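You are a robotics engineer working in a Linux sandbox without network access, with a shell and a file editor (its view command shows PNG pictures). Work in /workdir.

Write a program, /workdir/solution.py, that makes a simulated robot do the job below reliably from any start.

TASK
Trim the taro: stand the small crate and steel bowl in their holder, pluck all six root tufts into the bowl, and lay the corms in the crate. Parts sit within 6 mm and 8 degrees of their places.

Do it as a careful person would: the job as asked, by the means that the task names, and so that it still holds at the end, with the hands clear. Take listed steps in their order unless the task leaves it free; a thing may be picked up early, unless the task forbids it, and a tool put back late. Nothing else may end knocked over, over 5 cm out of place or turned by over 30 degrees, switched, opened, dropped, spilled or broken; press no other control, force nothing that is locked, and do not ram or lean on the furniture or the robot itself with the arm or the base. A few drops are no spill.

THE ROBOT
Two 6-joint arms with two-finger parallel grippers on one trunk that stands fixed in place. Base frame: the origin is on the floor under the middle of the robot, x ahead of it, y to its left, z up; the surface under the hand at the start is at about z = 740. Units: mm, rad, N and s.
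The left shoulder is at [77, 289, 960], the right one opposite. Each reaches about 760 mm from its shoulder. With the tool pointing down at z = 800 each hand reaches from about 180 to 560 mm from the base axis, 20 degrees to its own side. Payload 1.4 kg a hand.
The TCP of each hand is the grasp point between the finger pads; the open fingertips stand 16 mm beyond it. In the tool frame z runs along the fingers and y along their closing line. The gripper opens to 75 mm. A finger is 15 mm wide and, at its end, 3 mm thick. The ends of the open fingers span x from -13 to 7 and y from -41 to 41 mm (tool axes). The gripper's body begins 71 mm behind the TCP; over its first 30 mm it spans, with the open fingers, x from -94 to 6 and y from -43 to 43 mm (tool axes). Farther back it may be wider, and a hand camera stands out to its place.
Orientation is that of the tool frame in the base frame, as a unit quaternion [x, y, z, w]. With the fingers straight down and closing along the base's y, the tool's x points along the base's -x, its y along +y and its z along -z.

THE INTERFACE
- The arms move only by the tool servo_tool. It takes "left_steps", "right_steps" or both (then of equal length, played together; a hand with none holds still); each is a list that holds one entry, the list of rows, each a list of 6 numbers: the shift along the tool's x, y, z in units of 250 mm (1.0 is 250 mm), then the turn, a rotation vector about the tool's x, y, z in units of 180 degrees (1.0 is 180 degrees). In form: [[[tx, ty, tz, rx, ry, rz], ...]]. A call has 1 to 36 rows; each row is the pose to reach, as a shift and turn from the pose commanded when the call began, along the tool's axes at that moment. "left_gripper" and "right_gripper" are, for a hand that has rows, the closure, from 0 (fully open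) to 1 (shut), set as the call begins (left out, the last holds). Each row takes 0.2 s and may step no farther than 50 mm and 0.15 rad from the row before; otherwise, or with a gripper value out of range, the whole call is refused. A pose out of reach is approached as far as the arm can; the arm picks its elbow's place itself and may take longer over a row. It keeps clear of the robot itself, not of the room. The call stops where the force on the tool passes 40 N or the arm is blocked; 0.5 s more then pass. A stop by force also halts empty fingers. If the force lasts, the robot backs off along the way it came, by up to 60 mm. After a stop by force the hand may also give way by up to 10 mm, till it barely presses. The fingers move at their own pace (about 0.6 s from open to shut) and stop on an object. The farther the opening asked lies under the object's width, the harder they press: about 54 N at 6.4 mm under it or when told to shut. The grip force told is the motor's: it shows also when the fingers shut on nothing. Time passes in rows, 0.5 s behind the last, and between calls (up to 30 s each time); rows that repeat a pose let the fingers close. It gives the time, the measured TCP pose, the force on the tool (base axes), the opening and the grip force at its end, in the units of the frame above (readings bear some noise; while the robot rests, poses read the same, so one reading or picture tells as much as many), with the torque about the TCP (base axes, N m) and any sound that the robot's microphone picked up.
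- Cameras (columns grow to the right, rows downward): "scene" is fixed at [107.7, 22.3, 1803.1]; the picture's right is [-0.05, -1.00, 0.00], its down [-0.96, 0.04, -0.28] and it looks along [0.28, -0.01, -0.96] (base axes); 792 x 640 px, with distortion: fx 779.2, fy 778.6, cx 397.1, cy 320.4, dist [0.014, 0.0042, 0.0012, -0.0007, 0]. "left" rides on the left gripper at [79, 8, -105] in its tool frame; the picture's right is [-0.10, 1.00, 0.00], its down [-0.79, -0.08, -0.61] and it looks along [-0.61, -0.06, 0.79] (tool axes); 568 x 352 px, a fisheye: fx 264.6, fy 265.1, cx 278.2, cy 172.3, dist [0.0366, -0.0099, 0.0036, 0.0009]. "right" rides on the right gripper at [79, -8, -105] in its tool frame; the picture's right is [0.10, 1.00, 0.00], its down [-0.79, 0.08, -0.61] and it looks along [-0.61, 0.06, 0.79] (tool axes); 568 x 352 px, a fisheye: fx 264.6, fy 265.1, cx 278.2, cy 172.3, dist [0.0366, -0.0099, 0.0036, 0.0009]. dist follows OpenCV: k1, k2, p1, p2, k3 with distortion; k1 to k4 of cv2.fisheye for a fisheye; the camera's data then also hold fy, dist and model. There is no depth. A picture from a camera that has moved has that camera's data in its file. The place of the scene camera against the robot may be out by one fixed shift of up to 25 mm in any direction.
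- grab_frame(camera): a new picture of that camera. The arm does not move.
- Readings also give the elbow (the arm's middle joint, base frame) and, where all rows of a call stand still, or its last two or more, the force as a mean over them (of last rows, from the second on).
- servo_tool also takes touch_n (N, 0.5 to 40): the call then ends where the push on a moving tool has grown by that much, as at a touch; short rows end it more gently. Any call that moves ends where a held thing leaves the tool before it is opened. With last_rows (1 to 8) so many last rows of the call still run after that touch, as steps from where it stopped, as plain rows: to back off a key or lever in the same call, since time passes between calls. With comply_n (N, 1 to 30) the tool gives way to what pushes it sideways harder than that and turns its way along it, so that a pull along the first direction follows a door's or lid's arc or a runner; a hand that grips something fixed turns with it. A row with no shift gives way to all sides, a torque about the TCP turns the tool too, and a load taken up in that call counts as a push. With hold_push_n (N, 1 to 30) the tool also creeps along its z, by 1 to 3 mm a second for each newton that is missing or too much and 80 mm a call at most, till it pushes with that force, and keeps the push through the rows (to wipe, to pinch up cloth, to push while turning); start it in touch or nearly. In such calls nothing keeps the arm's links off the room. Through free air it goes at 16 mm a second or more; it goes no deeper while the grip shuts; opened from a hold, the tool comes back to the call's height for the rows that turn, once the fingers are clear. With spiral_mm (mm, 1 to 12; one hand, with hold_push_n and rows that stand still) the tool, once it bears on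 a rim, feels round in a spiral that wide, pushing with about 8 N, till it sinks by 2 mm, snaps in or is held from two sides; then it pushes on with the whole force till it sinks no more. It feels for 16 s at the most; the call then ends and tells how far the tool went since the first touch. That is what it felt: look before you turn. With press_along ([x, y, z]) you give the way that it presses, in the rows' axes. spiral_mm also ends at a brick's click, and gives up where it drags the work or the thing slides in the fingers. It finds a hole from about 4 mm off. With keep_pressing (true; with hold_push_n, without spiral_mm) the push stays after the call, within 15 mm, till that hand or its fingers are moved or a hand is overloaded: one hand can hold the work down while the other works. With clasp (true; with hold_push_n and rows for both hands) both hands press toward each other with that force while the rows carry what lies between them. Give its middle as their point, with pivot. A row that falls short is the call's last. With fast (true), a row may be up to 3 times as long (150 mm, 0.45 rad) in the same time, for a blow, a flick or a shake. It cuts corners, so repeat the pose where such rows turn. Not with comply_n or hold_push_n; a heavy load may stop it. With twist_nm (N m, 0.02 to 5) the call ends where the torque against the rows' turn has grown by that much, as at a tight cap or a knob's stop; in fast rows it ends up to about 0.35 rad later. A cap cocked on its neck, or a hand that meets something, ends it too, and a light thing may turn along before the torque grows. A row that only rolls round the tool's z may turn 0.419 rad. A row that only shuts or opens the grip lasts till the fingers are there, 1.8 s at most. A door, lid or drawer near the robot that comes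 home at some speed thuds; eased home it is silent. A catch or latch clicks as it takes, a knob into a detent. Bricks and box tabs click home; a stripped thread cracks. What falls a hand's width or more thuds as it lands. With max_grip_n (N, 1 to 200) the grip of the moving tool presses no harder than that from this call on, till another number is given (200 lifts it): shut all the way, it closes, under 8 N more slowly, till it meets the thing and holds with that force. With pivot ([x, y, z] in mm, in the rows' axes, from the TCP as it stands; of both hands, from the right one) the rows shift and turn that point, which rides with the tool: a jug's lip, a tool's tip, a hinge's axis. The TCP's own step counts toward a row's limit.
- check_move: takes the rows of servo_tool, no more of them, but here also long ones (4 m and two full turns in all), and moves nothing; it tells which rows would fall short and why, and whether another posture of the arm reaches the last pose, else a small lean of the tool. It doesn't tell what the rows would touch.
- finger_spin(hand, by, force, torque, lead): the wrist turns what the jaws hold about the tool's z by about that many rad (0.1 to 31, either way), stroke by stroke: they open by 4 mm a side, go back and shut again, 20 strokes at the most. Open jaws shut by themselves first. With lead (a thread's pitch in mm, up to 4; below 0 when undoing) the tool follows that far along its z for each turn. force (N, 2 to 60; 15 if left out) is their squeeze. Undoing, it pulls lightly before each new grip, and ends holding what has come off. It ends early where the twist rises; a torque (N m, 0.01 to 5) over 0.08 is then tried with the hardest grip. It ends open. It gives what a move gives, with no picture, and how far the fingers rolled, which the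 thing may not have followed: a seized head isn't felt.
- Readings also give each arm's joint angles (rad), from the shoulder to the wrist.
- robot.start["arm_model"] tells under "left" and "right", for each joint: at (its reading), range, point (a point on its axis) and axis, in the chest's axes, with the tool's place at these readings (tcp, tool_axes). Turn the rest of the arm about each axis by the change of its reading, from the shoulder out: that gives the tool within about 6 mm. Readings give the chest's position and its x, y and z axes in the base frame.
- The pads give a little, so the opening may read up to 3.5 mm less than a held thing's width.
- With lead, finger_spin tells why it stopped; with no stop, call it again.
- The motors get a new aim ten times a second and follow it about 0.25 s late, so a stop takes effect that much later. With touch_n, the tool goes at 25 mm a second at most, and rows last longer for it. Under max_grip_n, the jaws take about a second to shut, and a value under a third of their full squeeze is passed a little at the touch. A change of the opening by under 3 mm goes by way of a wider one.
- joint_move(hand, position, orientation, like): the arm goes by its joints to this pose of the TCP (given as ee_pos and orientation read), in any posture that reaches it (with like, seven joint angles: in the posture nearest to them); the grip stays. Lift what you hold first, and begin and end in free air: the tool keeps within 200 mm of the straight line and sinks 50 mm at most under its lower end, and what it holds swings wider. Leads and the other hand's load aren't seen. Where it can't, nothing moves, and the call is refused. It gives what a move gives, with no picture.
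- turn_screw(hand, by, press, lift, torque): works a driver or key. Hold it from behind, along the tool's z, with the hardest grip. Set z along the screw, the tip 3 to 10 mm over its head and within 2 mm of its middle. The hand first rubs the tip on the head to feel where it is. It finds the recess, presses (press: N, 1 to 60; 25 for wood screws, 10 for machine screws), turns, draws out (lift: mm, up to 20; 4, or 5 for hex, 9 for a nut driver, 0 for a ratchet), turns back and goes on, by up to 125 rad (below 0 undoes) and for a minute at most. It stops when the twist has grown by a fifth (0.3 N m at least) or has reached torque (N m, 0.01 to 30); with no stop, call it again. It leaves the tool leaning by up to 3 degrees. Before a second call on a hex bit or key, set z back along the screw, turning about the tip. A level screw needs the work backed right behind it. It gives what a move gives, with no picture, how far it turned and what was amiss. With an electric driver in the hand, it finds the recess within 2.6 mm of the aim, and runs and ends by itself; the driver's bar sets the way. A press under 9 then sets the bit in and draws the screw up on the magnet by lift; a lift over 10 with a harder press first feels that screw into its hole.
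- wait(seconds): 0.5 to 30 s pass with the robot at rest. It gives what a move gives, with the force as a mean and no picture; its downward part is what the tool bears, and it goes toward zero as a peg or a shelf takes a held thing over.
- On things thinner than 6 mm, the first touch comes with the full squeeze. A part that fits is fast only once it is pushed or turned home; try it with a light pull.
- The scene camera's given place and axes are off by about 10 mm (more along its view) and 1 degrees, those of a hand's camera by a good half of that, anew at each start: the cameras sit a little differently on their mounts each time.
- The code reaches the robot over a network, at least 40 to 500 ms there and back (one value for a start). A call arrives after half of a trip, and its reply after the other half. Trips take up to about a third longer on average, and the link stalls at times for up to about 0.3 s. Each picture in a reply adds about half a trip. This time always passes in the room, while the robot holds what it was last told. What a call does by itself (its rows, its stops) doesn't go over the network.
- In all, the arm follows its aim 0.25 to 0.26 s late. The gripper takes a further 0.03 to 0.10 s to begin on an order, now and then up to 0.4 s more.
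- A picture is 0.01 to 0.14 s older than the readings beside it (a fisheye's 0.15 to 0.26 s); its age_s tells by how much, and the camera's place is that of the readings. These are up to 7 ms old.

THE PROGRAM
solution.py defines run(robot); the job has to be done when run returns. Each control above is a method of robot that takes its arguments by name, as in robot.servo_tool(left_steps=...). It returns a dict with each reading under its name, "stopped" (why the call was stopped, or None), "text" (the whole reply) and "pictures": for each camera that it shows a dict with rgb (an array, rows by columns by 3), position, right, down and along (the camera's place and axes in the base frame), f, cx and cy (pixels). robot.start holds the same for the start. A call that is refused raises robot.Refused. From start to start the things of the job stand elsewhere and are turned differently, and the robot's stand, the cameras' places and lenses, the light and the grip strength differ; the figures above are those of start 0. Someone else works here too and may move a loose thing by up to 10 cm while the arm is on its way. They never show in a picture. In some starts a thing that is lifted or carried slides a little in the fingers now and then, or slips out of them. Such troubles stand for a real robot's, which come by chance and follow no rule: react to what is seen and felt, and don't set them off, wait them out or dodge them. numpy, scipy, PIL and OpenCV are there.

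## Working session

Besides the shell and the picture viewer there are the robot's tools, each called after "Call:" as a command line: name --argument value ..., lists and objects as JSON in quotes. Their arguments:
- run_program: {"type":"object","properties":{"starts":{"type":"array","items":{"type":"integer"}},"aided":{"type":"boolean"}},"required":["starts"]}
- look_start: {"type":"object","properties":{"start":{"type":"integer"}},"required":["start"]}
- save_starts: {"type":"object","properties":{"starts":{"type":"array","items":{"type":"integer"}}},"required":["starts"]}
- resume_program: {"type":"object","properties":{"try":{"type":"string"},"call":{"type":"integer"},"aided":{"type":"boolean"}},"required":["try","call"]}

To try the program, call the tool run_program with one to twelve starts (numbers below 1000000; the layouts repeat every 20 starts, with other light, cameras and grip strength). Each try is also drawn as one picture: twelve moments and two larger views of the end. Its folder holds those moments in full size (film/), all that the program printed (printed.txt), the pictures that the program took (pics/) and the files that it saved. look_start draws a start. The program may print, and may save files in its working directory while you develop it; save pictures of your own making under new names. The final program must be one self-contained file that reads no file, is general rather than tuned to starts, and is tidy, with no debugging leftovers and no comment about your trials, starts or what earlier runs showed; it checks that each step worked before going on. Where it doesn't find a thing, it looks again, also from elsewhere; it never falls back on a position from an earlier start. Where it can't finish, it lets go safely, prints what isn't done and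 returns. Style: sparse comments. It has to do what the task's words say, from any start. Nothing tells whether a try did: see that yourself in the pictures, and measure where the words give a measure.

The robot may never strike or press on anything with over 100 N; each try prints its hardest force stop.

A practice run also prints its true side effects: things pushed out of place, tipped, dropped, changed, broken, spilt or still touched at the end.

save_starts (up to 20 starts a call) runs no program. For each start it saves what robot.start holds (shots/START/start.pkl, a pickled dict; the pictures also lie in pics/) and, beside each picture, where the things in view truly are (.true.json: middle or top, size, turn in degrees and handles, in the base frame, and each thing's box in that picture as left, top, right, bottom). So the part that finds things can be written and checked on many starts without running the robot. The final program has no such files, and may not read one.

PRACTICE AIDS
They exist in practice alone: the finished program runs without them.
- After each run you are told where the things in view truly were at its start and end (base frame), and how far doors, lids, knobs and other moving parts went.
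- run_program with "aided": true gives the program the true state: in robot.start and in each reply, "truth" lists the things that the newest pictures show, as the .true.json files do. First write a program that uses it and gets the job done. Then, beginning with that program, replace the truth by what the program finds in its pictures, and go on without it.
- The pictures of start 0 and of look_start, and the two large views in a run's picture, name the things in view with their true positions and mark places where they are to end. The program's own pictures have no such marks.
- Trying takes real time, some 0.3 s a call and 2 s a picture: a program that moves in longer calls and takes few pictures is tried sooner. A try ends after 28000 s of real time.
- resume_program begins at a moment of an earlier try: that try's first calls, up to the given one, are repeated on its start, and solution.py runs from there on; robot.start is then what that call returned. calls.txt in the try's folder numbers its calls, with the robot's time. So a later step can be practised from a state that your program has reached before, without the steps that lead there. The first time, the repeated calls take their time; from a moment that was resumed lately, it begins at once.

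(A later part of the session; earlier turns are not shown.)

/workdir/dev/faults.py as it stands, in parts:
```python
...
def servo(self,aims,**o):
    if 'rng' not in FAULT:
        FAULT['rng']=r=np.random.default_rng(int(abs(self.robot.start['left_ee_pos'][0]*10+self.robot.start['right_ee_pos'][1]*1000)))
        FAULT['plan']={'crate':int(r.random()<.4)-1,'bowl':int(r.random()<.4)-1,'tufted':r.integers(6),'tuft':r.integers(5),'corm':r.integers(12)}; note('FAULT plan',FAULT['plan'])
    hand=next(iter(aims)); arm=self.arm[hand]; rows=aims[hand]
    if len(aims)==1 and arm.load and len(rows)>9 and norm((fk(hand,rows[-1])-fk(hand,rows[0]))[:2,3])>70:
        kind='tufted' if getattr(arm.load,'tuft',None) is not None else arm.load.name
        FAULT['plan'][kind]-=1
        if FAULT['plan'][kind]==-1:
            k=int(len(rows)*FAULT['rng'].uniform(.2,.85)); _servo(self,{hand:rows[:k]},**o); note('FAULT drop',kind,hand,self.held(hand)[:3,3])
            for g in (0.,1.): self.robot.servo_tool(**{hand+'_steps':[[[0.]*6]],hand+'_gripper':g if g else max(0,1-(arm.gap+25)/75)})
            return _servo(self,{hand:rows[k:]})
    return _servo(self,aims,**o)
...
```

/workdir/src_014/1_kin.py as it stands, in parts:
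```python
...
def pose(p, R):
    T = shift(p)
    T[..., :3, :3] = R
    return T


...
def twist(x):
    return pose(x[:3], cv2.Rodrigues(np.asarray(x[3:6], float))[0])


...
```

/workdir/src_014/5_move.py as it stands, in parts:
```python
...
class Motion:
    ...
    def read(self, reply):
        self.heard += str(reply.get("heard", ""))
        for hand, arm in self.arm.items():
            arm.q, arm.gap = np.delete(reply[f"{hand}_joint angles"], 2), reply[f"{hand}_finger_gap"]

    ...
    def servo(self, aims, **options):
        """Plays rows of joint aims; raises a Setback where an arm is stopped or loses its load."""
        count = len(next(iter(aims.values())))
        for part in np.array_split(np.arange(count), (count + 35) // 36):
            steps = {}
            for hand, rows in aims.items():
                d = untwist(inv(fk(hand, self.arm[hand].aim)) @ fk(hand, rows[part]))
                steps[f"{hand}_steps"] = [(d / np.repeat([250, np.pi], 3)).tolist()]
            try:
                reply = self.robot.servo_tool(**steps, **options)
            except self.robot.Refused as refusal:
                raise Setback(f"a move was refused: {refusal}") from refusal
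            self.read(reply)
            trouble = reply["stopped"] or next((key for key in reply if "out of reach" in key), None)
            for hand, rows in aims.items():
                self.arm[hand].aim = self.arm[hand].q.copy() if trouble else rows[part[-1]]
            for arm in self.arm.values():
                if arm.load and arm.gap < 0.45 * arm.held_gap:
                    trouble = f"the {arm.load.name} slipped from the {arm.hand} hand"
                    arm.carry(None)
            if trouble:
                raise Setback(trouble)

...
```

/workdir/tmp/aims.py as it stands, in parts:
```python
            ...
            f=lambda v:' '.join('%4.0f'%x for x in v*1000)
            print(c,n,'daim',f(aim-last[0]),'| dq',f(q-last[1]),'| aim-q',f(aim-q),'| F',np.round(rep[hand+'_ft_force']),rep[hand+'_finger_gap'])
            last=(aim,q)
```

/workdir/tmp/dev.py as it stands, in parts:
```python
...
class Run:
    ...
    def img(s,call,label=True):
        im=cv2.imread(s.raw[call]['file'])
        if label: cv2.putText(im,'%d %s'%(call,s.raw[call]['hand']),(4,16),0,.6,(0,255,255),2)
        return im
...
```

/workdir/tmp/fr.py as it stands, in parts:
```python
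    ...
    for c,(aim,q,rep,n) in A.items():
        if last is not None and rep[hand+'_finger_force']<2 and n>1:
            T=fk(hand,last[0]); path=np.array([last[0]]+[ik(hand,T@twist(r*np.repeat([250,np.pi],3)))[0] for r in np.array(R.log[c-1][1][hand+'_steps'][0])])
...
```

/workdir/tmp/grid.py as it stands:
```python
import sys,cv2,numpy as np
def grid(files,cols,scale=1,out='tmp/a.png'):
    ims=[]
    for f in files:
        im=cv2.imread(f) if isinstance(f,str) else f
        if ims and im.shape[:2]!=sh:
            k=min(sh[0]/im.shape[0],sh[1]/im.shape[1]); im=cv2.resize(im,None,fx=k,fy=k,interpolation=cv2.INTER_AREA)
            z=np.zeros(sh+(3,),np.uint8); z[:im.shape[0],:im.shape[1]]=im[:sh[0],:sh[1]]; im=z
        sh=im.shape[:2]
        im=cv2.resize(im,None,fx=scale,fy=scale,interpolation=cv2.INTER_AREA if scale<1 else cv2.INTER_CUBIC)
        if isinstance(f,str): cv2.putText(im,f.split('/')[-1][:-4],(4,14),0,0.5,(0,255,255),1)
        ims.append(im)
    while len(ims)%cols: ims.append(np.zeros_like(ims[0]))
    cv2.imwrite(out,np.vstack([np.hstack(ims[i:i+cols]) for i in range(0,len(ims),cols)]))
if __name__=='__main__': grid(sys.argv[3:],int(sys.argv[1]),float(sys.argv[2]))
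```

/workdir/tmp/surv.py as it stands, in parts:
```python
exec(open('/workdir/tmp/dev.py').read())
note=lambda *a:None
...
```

View /workdir/tmp/a.png

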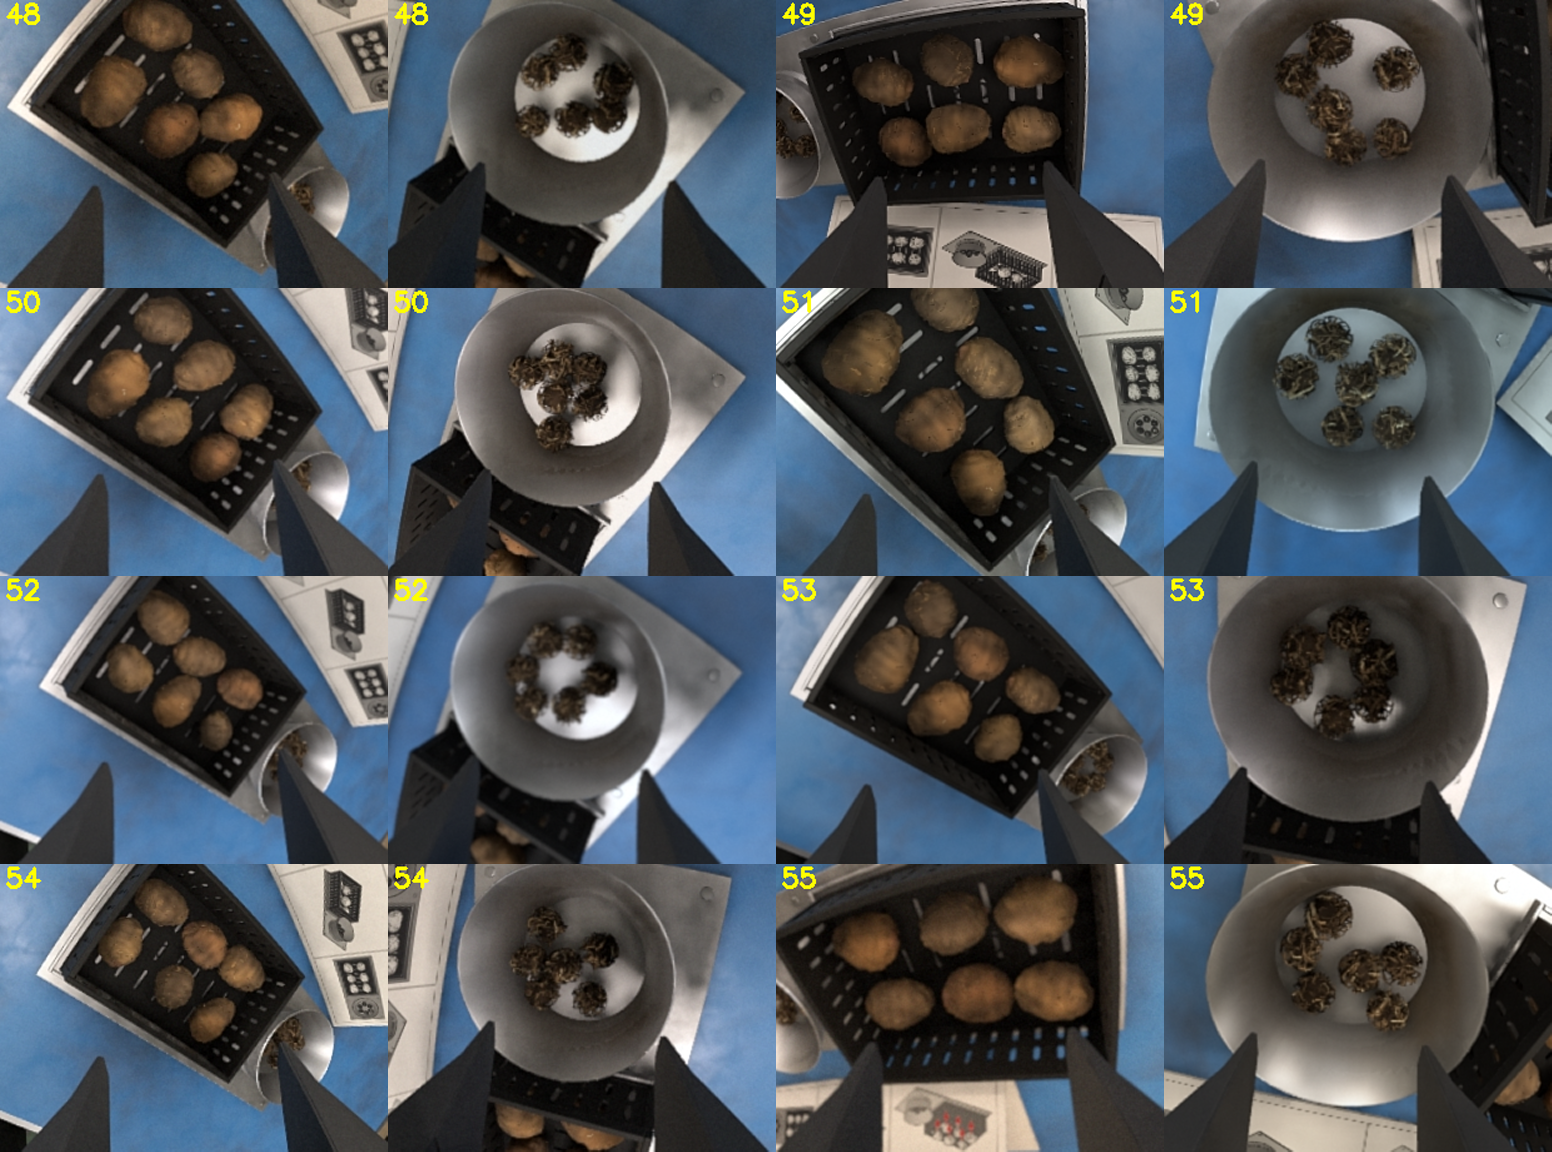

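```bash
cd /workdir; cat > tmp/t1.py <<'E'
exec(open('/workdir/tmp/dev.py').read())
def show(n,a,b):
    R=Run(n); print(n)
    for i in range(a,b+1):
        nm,kw,rep=R.log[i-1]
        if nm!='servo_tool': continue
        print(i,len(list(kw.values())[0][0]),{k[5:]:(np.round(rep[k],1).tolist() if not isinstance(rep[k],str) else rep[k]) for k in rep if any(s in k for s in('ft_force','gap','ee_pos','finger_force','reach','heard')) and (k.startswith(list(kw)[0][:4]) or 'reach' in k or 'heard' in k)},rep['stopped'])
    return R
R=show('015_start48',46,49)
nm,kw,rep=R.log[47]; T0=pose(rep['left_ee_pos'],Rotation.from_quat(rep['left_orientation']).as_matrix())
rows=np.array(R.log[48][1]['left_steps'][0])*np.repeat([250,np.pi],3); print(np.array([(T0@twist(r))[:3,3] for r in rows]).round().astype(int).tolist())
R=show('015_start51',141,147); ims=[R.img(c) for c in R.calls if 136<c<147][-2:]
R=Run('015_start52'); ims+=[R.img(c) for c in (291,R.calls[-1])]
grid(ims,2,1.2)
E
python tmp/t1.py; awk -F'[][ ]' '$2>=40 && $2<=65' runs/015_start48/dev.txt | grep -E "vessel crate|refit|shut" | cut -c1-100;  awk -F'[][ ]' '$2>=136 && $2<=147' runs/015_start51/dev.txt | cut -c1-100; awk -F'[][ ]' '$2>=222 && $2<=275' runs/015_start49/dev.txt | grep -v vessel | cut -c1-130
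```

```text
015_start48
46 4 {'ee_pos': [641.6, 313.1, 798.9], 'ft_force': [-5.2, 0.5, 0.8], 'finger_gap': 36.0, 'finger_force': 0.0} None
47 1 {'ee_pos': [641.9, 313.1, 799.4], 'ft_force': [-6.3, 1.4, 0.2], 'finger_gap': 5.8, 'finger_force': 52.0} None
48 5 {'ee_pos': [640.3, 311.3, 817.9], 'ft_force': [1.8, -0.4, -4.2], 'finger_gap': 5.8, 'finger_force': 51.9} None
49 33 {'ee_pos': [644.7, 310.8, 914.5], 'ft_force': [1.8, 0.0, 1.0], 'finger_gap': 0.0, 'finger_force': 39.9} stopped in row 7 (left hand): the held thing left the tool; the commanded pose is now the measured one
[[640, 312, 823], [641, 312, 838], [642, 312, 862], [641, 312, 887], [640, 312, 902], [639, 313, 907], [639, 310, 904], [637, 302, 897], [633, 287, 884], [630, 271, 880], [627, 255, 878], [624, 239, 876], [620, 224, 874], [617, 209, 873], [613, 193, 873], [609, 178, 872], [605, 162, 872], [601, 147, 873], [596, 131, 873], [592, 115, 874], [587, 99, 876], [581, 83, 878], [576, 66, 880], [570, 50, 883], [563, 33, 886], [556, 16, 891], [552, 6, 894], [550, 2, 895], [550, 2, 888], [551, 1, 870], [550, 0, 840], [548, 0, 822], [547, 0, 815]]
015_start51
141 26 {'ee_pos': [425.8, 166.7, 854.0], 'ft_force': [1.0, 1.0, 1.4], 'finger_gap': 74.9, 'finger_force': 0.0} None
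143 6 {'ee_pos': [442.4, 119.5, 838.2], 'ft_force': [0.1, 1.6, 1.0], 'finger_gap': 74.9, 'finger_force': 0.1} None
144 4 {'ee_pos': [442.3, 119.0, 837.6], 'ft_force': [-0.8, 1.5, 1.6], 'finger_gap': 74.9, 'finger_force': 0.1} None
145 4 {'ee_pos': [441.0, 117.2, 836.8], 'ft_force': [-1.1, 0.4, 1.2], 'finger_gap': 74.9, 'finger_force': 0.1} None
146 4 {'ee_pos': [441.3, 118.3, 837.0], 'ft_force': [-1.2, 0.1, 1.2], 'finger_gap': 74.9, 'finger_force': 0.1} None
147 4 {'ee_pos': [441.3, 118.3, 837.0], 'ft_force': [-1.1, 0.1, 0.7], 'finger_gap': 74.9, 'finger_force': 0.1} None
[40 94s]   vessel crate share 0.98 [585.91 359.81 739.34]
[42 116s]   refit crate 1 share 1.00 [ 1.83 -0.08 -0.7 ]
[44 121s]   refit crate 1 share 0.83 [ 0.31 -0.24 -0.31]
[44 121s]   refit crate 2 share 0.94 [ 0.24 -0.14 -0.29]
[47 125s]   shut left crate 5.8
[63 156s]   vessel crate share 0.82 [586.   362.93 739.86]
[65 162s]   refit crate 1 share 0.91 [ 3.4  -0.12 -1.16]
[137 317s]     settle 1.9 -> 1.5 in 2
[138 318s]   shut right corm 24.2
[139 320s]   meet cost 2.0 [460.  80. 875.] 1.4 1.1333333333333333 2.0 0.25 0.3 [ 0.13  0.65  2.48 -
[142 331s]   held share 0.72 [-3.2   2.93 -2.49  0.   -0.05  0.1 ]
[147 339s]     settle 16.3 -> 17.1 in 4
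[147 339s] SETBACK something keeps the fingers from the corm
[223 503s]   in bowl 4 after 3
[223 503s] STEP 0 2 6
[225 510s]   refit corm 1 share 0.85 [ 0.31 -0.38  0.03]
[225 510s]   tuft score 0.70
[225 510s] SETBACK no free pose to grip the tuft at
[244 546s] survey [('crate', [405.0, 114.0, 743.0], False, 0), ('bowl', [407.0, -91.0, 743.0], False, 0), ('corm', [193.0, 261.0, 
[244 546s] STEP 0 2 6
[246 553s]   refit corm 1 share 0.90 [-2.36  1.34  0.08]
[246 553s]   tuft score 0.65
[246 553s] SETBACK no free pose to grip the tuft at
[265 589s] survey [('crate', [405.0, 114.0, 743.0], False, 0), ('bowl', [407.0, -91.0, 743.0], False, 0), ('corm', [250.0, 155.0, 
[265 589s] STEP 0 2 6
[268 598s]   refit corm 1 share 0.80 [-0.67  2.15  0.08]
[268 598s]   tuft score 0.87
[270 602s]   refit corm 1 share 0.75 [-0.24 -1.24  0.11]
[270 602s]   refit corm 2 share 0.78 [ 0.01 -0.7   0.1 ]
[270 602s]   tuft score 0.86
[272 605s]     settle 1.8 -> 0.8 in 1
[273 606s]   shut left corm 44.8
[274 608s]   lay left cost 6.9 [-156. -230.   21.] lean 0
[275 619s]     settle 2.6 -> 2.6 in 0
```

View /workdir/tmp/a.png

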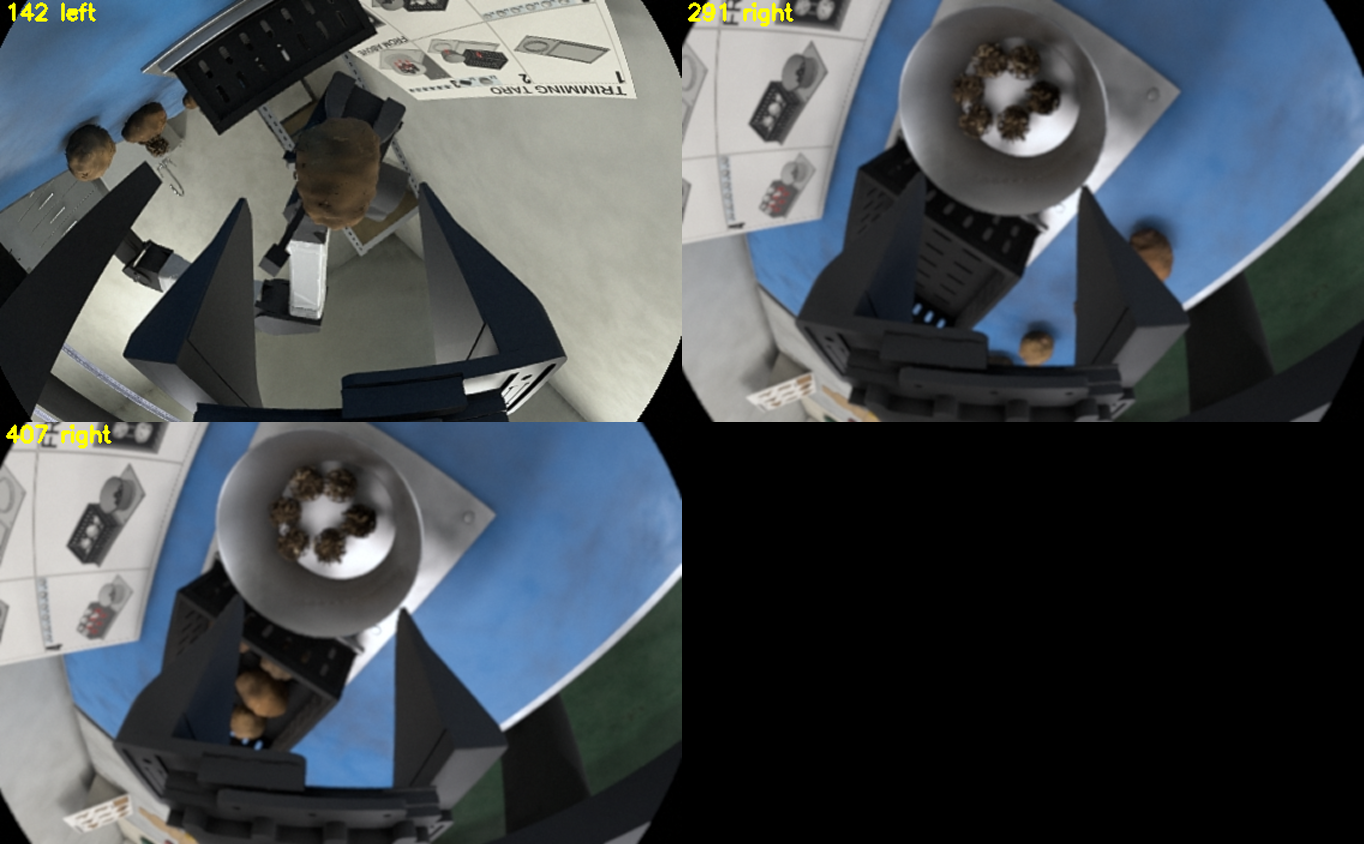

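```bash
cd /workdir && wc -l src/*.py && cat src/1_kin.py && cat src/3_world.py
```

```text
  235 src/1_kin.py
  426 src/2_view.py
  215 src/3_world.py
  242 src/4_find.py
  251 src/5_move.py
  652 src/6_job.py
 2021 total
"""Trim the taro.

The arms calibrate themselves on the holder, seat the crate and the bowl in it,
pluck each tuft hand against hand, and then lay the corms in the crate.
Units are mm, rad and N; poses are 4x4 matrices.
"""
import itertools
from contextlib import suppress
from functools import cached_property, partial

import cv2
import numpy as np
from scipy.optimize import least_squares
from scipy.spatial.distance import cdist
from scipy.spatial.transform import Rotation

# Sizes of the things of the job; places on the holder count from its middle.
TABLE_Z = 740.0
TABLE_TOP = np.array([36.0, 0.0, 0.0]), np.array([293.0, 615.0, 9.0])
PLATE = np.array([196.0, 410.0, 3.0])
RIM_HEIGHT = 13.0
FRAME_AT, RING_AT = np.array([0.0, 80.0, 3.0]), np.array([0.0, -125.0, 3.0])
CRATE, CRATE_WALL, CRATE_FLOOR = np.array([160.0, 220.0, 75.0]), 6.5, 5.0
BOWL_FOOT, BOWL_RIM, BOWL_HEIGHT = 50.0, 71.5, 63.0
CARD_WIDTH, CARD_SLANT, CARD_LEAN = 420.0, 305.0, 0.515
CORM_LONG, CORM_SHORT, TUFT_RADIUS, TUFT_OUT = 29.0, 22.0, 12.5, 34.0
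CORM_COUNT = 6
CELLS = np.array([[x, y] for x in (31.0, -31.0) for y in (-66.0, 0.0, 66.0)])

SIDE = {"left": 1.0, "right": -1.0}
OTHER = {"left": "right", "right": "left"}
OPEN, CORM_OPENING, TUFT_OPENING, WALL_OPENING = 75.0, 68.0, 46.0, 36.0
# The elbow is kept bent: in a straight arm the joints' friction reads as a large force.
Q_LOW = np.array([-2.583, -1.536, 0.6, -1.536, 0.035, -2.059])
Q_HIGH = np.array([3.019, 2.059, 3.054, 1.536, 3.107, 2.059])
UPPER_ARM, FOREARM, FOREARM_BEND = 264.0, np.hypot(245.0, 60.0), np.arctan2(60.0, 245.0)
UP = np.array([0.0, 0.0, 1.0])
DOWN = np.diag([-1.0, 1.0, -1.0])


class Setback(Exception):
    """A step did not work out; the job looks again and goes on from what it sees."""


# ---------------------------------------------------------------- geometry

def norm(v):
    return np.linalg.norm(v, axis=-1)


def unit(v):
    v = np.asarray(v, float)
    return v / np.maximum(norm(v), 1e-12)[..., None]


def turn(axis, angle):
    angle = np.asarray(angle, float)
    i, j = (axis + 1) % 3, (axis + 2) % 3
    T = np.zeros(angle.shape + (4, 4))
    T[..., axis, axis] = T[..., 3, 3] = 1
    T[..., i, i] = T[..., j, j] = np.cos(angle)
    T[..., j, i], T[..., i, j] = np.sin(angle), -np.sin(angle)
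    return T


def rx(angle):
    return turn(0, angle)


def ry(angle):
    return turn(1, angle)


def rz(angle):
    return turn(2, angle)


def shift(x, y=None, z=None):
    p = np.asarray(x, float) if y is None else np.stack(np.broadcast_arrays(x, y, z), -1)
    T = np.tile(np.eye(4), p.shape[:-1] + (1, 1))
    T[..., :3, 3] = p
    return T


def pose(p, R):
    T = shift(p)
    T[..., :3, :3] = R
    return T


def inv(T):
    R = np.swapaxes(T[..., :3, :3], -1, -2)
    return pose(-(R @ T[..., :3, 3:])[..., 0], R)


def apply(T, P):
    P = np.asarray(P, float)
    moved = P @ np.swapaxes(T[..., :3, :3], -1, -2)
    return moved + (T[..., :3, 3] if P.ndim == 1 else T[..., None, :3, 3])


def twist(x):
    return pose(x[:3], cv2.Rodrigues(np.asarray(x[3:6], float))[0])


def untwist(T):
    return np.concatenate([T[..., :3, 3], Rotation.from_matrix(T[..., :3, :3]).as_rotvec()], -1)


def heading(T):
    return np.arctan2(T[..., 1, 0], T[..., 0, 0])


def lean(T):
    return np.arccos(np.minimum(np.abs(T[..., 2, 2]), 1))


def wrap(angle, period=2 * np.pi):
    return (angle + period / 2) % period - period / 2


def combos(*axes):
    return [a.ravel() for a in np.meshgrid(*axes, indexing="ij")]


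def line(A, B, count=12):
    d = untwist(inv(A) @ B)
    return np.array([A @ twist(d * s) for s in np.linspace(0, 1, count)])


def pointing(p, azimuth, tilt=0.0, roll=0.0):
    """Tool pose at p, the fingers tilted from straight down toward an azimuth."""
    return shift(p) @ rz(azimuth) @ ry(-np.asarray(tilt)) @ pose(np.zeros(3), DOWN) @ rz(roll)


# ---------------------------------------------------------------- arms

def shoulder(hand):
    return np.array([60.0, 300.0 * SIDE[hand], 960.0])


def bearing(hand, p):
    d = np.asarray(p, float) - shoulder(hand)
    return np.arctan2(d[..., 1], d[..., 0])


def chain(hand, q):
    """Frames of the six links and of the tool."""
    s = SIDE[hand]
    q = np.moveaxis(np.asarray(q, float), -1, 0)
    steps = [shift(shoulder(hand)) @ rz(-s * q[0]), shift(20, 0, 0) @ ry(q[1]),
             shift(0, 0, UPPER_ARM) @ ry(q[2] - np.pi / 2), shift(245, 0, 60) @ ry(q[3]),
             shift(74, 0, 0) @ rz(s * (q[4] - np.pi / 2)), rx(-s * q[5]),
             shift(166.3, 0, -44) @ ry(np.pi / 2)]
    return list(itertools.accumulate(steps, np.matmul))


def fk(hand, q):
    return chain(hand, q)[-1]


def ik(hand, T, offset=0.0):
    """Joint angles and the room left to the nearest limit, which is negative out of reach."""
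    s = SIDE[hand]
    W = apply(T, [-44, 0, -166.3]) - shoulder(hand)
    azimuth = np.arctan2(W[..., 1], W[..., 0])
    A = rz(-azimuth) @ T
    pitch = np.arctan2(-A[..., 2, 2], A[..., 0, 2])
    swing = np.arcsin(np.clip(A[..., 1, 2], -1, 1))
    sin, cos = np.sin(pitch), np.cos(pitch)
    roll = np.arctan2(sin * A[..., 0, 1] + cos * A[..., 2, 1], -sin * A[..., 0, 0] - cos * A[..., 2, 0])
    r, h = np.hypot(W[..., 0], W[..., 1]) - 20 - 74 * cos, W[..., 2] + 74 * sin
    k = (r * r + h * h - UPPER_ARM ** 2 - FOREARM ** 2) / (2 * UPPER_ARM * FOREARM)
    bend = np.arccos(np.clip(k, -1, 1))
    q1 = np.arctan2(r, h) - np.arctan2(FOREARM * np.sin(bend), UPPER_ARM + FOREARM * np.cos(bend))
    q2 = bend + FOREARM_BEND
    q = np.stack([-s * azimuth, q1, q2, pitch - q1 - q2 + np.pi / 2, np.pi / 2 + s * swing, -s * roll], -1)
    room = np.minimum(q + offset - Q_LOW, Q_HIGH - q - offset) * [1, 1, 0.35, 1, 0.5, 1]
    return q, np.minimum(room.min(-1), np.minimum((r - 60) / 300, bend - 0.1))


def levers(hand, q, link, p):
    """Torque on each joint per newton that hangs at the point p of a link."""
    s, F = SIDE[hand], chain(hand, q)
    axes = [[0, 0, -s], [0, 1, 0], [0, 1, 0], [0, 1, 0], [0, 0, s], [-s, 0, 0]]
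    axes = np.array([f[:3, :3] @ axis for f, axis in zip(F, axes)])
    d = (apply(F[link], p) - np.array(F)[:6, :3, 3]) / 1000
    return (d[:, 0] * axes[:, 1] - d[:, 1] * axes[:, 0]) * (np.arange(6) <= link)


def gravity_torque(hand, q):
    masses = [(1, [0, 0, 130], 1.2), (2, [130, 0, 50], 1.0), (3, [60, 0, 20], 0.45),
              (4, [30, 0, 0], 0.4), (5, [80, 0, 0], 0.6)]
    return sum(9.81 * mass * levers(hand, q, link, p) for link, p, mass in masses)


def finger_edges(z):
    """At depths z along a finger: its front x, its back x and its thickness."""
    z = -np.asarray(z, float)
    return (np.interp(z, [-8, 0, 20], [7.4, 8.2, 8.9]),
            np.interp(z, [-14, -5, 10, 25, 45, 56], [-7.5, -15.3, -28.7, -42.2, -57.8, -90]),
            np.interp(z, [-15, -8, 0, 10, 20, 32, 44, 56], [2.7, 3.7, 4.6, 6.5, 9.4, 14.3, 19.3, 22]))


def finger_points(gap, depths=(16, 10, 3, -5, -13, -22, -32, -43, -51, -58, -68)):
    points = []
    for z, front, back, thick in zip(depths, *finger_edges(depths)):
        for u in np.linspace(0, 1, 2 + int((front - back) / 16)):
            for y in (gap / 2, gap / 2 + thick * (1 - 0.4 * u * (z > -50))):
                points.append([front + u * (back - front), y, z])
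    points = np.array(points)
    return np.array([points, points * [1, -1, 1]])


def gripper_spheres(hand, gap):
    """The gripper with its camera as rows of x, y, z and radius, in the tool frame."""
    fingers = finger_points(gap).reshape(-1, 3)
    y = 8 * SIDE[hand]
    body = [[a, b, -82, 12] for a in np.linspace(-83, -5, 5) for b in np.linspace(-32, 32, 4)]
    motor = [[-44, 0, z, 32] for z in (-105, -135, -165)]
    camera = [[x, y, -123, 7] for x in range(-8, 80, 12)] + [[92, y, -122, 20]]
    return np.vstack([np.c_[fingers, np.zeros(len(fingers))], body, motor, camera])


LINKS = [(1, [0, 0, 0, 52]), (1, [0, 0, 70, 42]), (1, [0, 0, 135, 42]), (1, [0, 0, 200, 42]),
         (2, [0, 0, 0, 55]), (2, [35, 0, 60, 48]), (2, [90, 0, 60, 38]), (2, [140, 0, 60, 38]),
         (2, [190, 0, 60, 38]), (3, [0, 0, 0, 44]), (3, [35, 0, 45, 42]), (3, [74, 0, 55, 42]),
         (4, [0, 0, 0, 40])]


def arm_spheres(hand, q, tool):
    """Centres and radii of the spheres of an arm that carries the spheres `tool`."""
    F = chain(hand, q)
    links = np.stack([apply(F[i], s[:3]) for i, s in LINKS], -2)
    return np.concatenate([links, apply(F[-1], tool[:, :3])], -2), np.r_[[s[3] for _, s in LINKS], tool[:, 3]]


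# ---------------------------------------------------------------- things

def box_distance(P, middle, half):
    d = np.abs(P - middle) - half
    return norm(np.maximum(d, 0)) + np.minimum(d.max(-1), 0)


def balls(points, radius=0.0):
    points = np.atleast_2d(points)
    return np.c_[points, np.full(len(points), radius)]


def moved(T, spheres):
    return np.c_[apply(T, spheres[:, :3]), spheres[:, 3]]


class Thing:
    """Something with a pose T; `spheres` outline it in its own frame, within `reach` of its origin.

    A fit to a close view counts as a sighting from the score `sure` on.
    """
    spheres, reach, weight, sure, tuft = balls(np.zeros(3)), 45.0, 0.0, 0.35, None

    def __init__(self, T):
        self.T = T

    @property
    def at(self):
        return self.T[:3, 3]

    def distance(self, P):
        return (cdist(P, self.spheres[:, :3]) - self.spheres[:, 3]).min(1)


class Tuft(Thing):
    name, widths, sure, radius = "tuft", (14, 32), 0.22, TUFT_RADIUS + 1
    spheres = balls(np.zeros(3), TUFT_RADIUS)


class Corm(Thing):
    """Its x axis is its long one; `tuft` is where its tuft sits in its own frame, if one was seen."""
    name, widths, weight, radius = "corm", (30, 62), 0.6, CORM_SHORT - 1

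    def __init__(self, T):
        self.T, self.bare = T, False

    @property
    def spheres(self):
        body = balls(np.outer([-1, 1], [CORM_LONG - CORM_SHORT + 1, 0, 0]), CORM_SHORT + 1)
        return body if self.tuft is None else np.vstack([body, balls(self.tuft, TUFT_RADIUS + 1)])


class Crate(Thing):
    name, widths, reach, weight, sure = "crate", (3, 11), 160.0, 2.2, 0.5
    hand, place, foot = "left", FRAME_AT, rectangle(CRATE)
    spheres = balls(np.vstack([rectangle(CRATE, z=z)[::3] for z in (0, CRATE[2])]
                              + [np.c_[np.column_stack(combos([-50, 0, 50], [-75, -25, 25, 75])), np.zeros(12)]]))
    inside = rectangle(CRATE, -25, CRATE_FLOOR + CORM_SHORT)[::4]

    def holds(self, p):
        return (np.abs(apply(inv(self.T), p)[..., :2]) < CRATE[:2] / 2).all(-1)

    def distance(self, P):
        hollow = box_distance(P, UP * (CRATE_FLOOR + 200), np.r_[CRATE[:2] / 2 - CRATE_WALL, 200])
        return np.maximum(box_distance(P, UP * CRATE[2] / 2, CRATE / 2), -hollow)


class Bowl(Thing):
    name, widths, reach, weight, sure = "bowl", (1, 8), 100.0, 1.5, 0.2
    hand, place, foot = "right", RING_AT, circle(BOWL_FOOT)
    spheres = balls(np.vstack([circle(BOWL_FOOT, 0, 16), circle(BOWL_FOOT / 2, 0, 6), circle(BOWL_RIM, BOWL_HEIGHT, 20)]))
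    inside = circle(BOWL_FOOT, TUFT_RADIUS, 12)

    def holds(self, p):
        return norm(p[..., :2] - self.at[:2]) < BOWL_RIM - 4

    def distance(self, P):
        p, wall = np.c_[norm(P[:, :2]) - BOWL_FOOT, P[:, 2]], np.array([BOWL_RIM - BOWL_FOOT, BOWL_HEIGHT])
        side = norm(p - np.outer(np.clip(p @ wall / (wall @ wall), 0, 1), wall))
        return np.minimum(side, np.hypot(np.maximum(p[:, 0], 0), p[:, 1])) - 2


class Holder(Thing):
    reach = 240.0

    def distance(self, P):
        frame = np.maximum(box_distance(P, FRAME_AT, np.r_[CRATE[:2] / 2 + 10, RIM_HEIGHT - PLATE[2]]),
                           -box_distance(P, FRAME_AT, np.r_[CRATE[:2] / 2 + 3, 500]))
        ring = box_distance(np.c_[norm(P[:, :2] - RING_AT[:2]), P[:, 2]], [BOWL_FOOT + 7.5, 0], [3.5, RIM_HEIGHT])
        return np.minimum(box_distance(P, 0.0, np.r_[PLATE[:2] / 2, PLATE[2]]), np.minimum(frame, ring))


class Card(Thing):
    """The instruction card, which leans back from its lower edge."""
    reach = 450.0

    def __init__(self, T, width=CARD_WIDTH):
        self.T, self.width = T, width

    def distance(self, P):
        return box_distance(apply(ry(-CARD_LEAN), P), [60, 0, CARD_SLANT / 2], [60, self.width / 2, CARD_SLANT / 2])


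class Trunk(Thing):
    reach = 2000.0

    def distance(self, P):
        return box_distance(P, [0, 0, 500], [165, 432, 353])


# ---------------------------------------------------------------- planning

class Planner:
    """Rates poses and finds ways among the things that are known."""

    def __init__(self):
        self.things = [Trunk(np.eye(4))]
        self.floor = TABLE_Z + 110
        self.random, self.whim = np.random.default_rng(0), 0.0
        self.offset = {hand: np.zeros(6) for hand in SIDE}

    def of_kind(self, kind):
        return [thing for thing in self.things if isinstance(thing, kind)]

    def distance(self, P, skip=()):
        """Distance of points to the nearest thing, as far as it is under 90 mm."""
        flat = P.reshape(-1, 3)
        d = np.full(len(flat), 90.0)
        for thing in self.things:
            near = np.flatnonzero(norm(flat - thing.at) < thing.reach + 90)
            if thing not in skip and len(near):
                d[near] = np.minimum(d[near], thing.distance(apply(inv(thing.T), flat[near])))
        return d.reshape(P.shape[:-1])

    def inland(self, P):
        """How far points lie inside the table's edges."""
        middle, half = TABLE_TOP
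        return -box_distance(apply(inv(self.of_kind(Holder)[0].T), P)[..., :2], middle[:2], half[:2])

    def clearance(self, hand, q, tool, skip=(), other=None):
        """Free space around an arm in postures q; `other` holds the spheres of the other arm."""
        P, r = arm_spheres(hand, q, tool)
        d = np.minimum(self.distance(P, skip), P[..., 2] - self.floor + 6)
        d[:, 0] = 200
        if other is not None:
            d = np.minimum(d, [(cdist(p, other[0]) - other[1]).min(1) for p in P])
        return (d - r).min(1)

    def rate(self, hand, stages, cost=0.0, skip=(), other=None, enough=1):
        """Costs of candidates that each pass through stages of (poses, tool spheres).

        Infinite for those that won't do, and for some of those beyond the `enough` cheapest.
        """
        cost, postures = cost + self.whim * self.random.random(len(stages[0][0])), []
        for T, _ in stages:
            q, room = ik(hand, T, self.offset[hand])
            cost = np.where(room > 0.02, cost + 4 * np.exp(-np.abs(room) / 0.07) / len(stages), np.inf)
            postures.append(q)
        total, order = np.full(len(cost), np.inf), np.argsort(cost)[:np.isfinite(cost).sum()]
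        for first in range(0, len(order), 100):
            part = order[first:first + 100]
            if (total < cost[part[0]] + first / 500).sum() >= enough:
                break
            total[part] = cost[part]
            for q, (_, tool) in zip(postures, stages):
                if len(part):
                    free = self.clearance(hand, q[part], tool, skip, other)
                    total[part] += np.where(free > 0, 8 * np.exp(-np.abs(free) / 5) / np.sqrt(len(stages)), np.inf)
                    part = part[free > 0]
        return total

    def raised(self, hand, q, z, pull):
        T = fk(hand, q)
        inward = unit((shoulder(hand) - T[:3, 3]) * [1, 1, 0]) * pull
        q = ik(hand, shift(inward + UP * max(z - T[2, 3], 0)) @ T)[0]
        return np.clip(q, Q_LOW - self.offset[hand] + 0.03, Q_HIGH - self.offset[hand] - 0.03)

    def route(self, hand, start, goal, tool, other, margin, hold=None):
        """Legs in joint space from start to goal, as low as will clear everything, that keep a load over the table."""
        top = max(fk(hand, q)[2, 3] for q in (start, goal))
        ways = [[start, goal]]
        for lift, pull in itertools.product((0, 20, 45, 75, 120, 180), (0, 35, 70)):
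            a, b = (self.raised(hand, q, top + lift, pull) for q in (start, goal))
            ways += [[start, a, b, goal], [start, a, goal], [start, b, goal]]
        a, b = (self.raised(hand, q, top + 100, 40) for q in (start, goal))
        for r, z, tilt in itertools.product((230, 320), (900, 980), (0.2, 0.9)):
            via = ik(hand, pointing([shoulder(hand)[0] + r, shoulder(hand)[1], z], 0.0, tilt))[0]
            ways.append([start, a, np.r_[a[0], via[1:]], np.r_[b[0], via[1:]], b, goal])
        best = (-np.inf, None)
        for way in ways:
            legs = [np.linspace(a, b, int(np.abs(b - a).max() / 0.04) + 3)
                    for a, b in zip(way, way[1:]) if np.abs(b - a).max() > 1e-4] or [np.array([start, goal])]
            path = np.vstack(legs)
            free = self.clearance(hand, path, tool, other=other)
            gone = np.r_[0, np.cumsum(norm(np.diff(fk(hand, path)[:, :3, 3], axis=0)))]
            wanted = np.minimum(margin, np.minimum(free[0] + 0.25 * gone, free[-1] + 0.25 * (gone[-1] - gone)) - 2)
            spare = (free - wanted).min()
            if hold is not None:
                inland = self.inland((fk(hand, path) @ hold)[:, :3, 3])
                spare = min(spare, 0.1 * (inland.min() + 8 - min(80, inland[0], inland[-1])))
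            if spare >= 0:
                return legs
            if spare > best[0] and free.min() > min(4, free[0] - 2, free[-1] - 2):
                best = (spare, legs)
        if best[1] is None:
            raise Setback(f"no free way for the {hand} arm")
        return best[1]


def cheapest(cost, what):
    if not np.isfinite(cost).any():
        raise Setback(f"no free pose to {what}")
    return int(np.argmin(cost))
```

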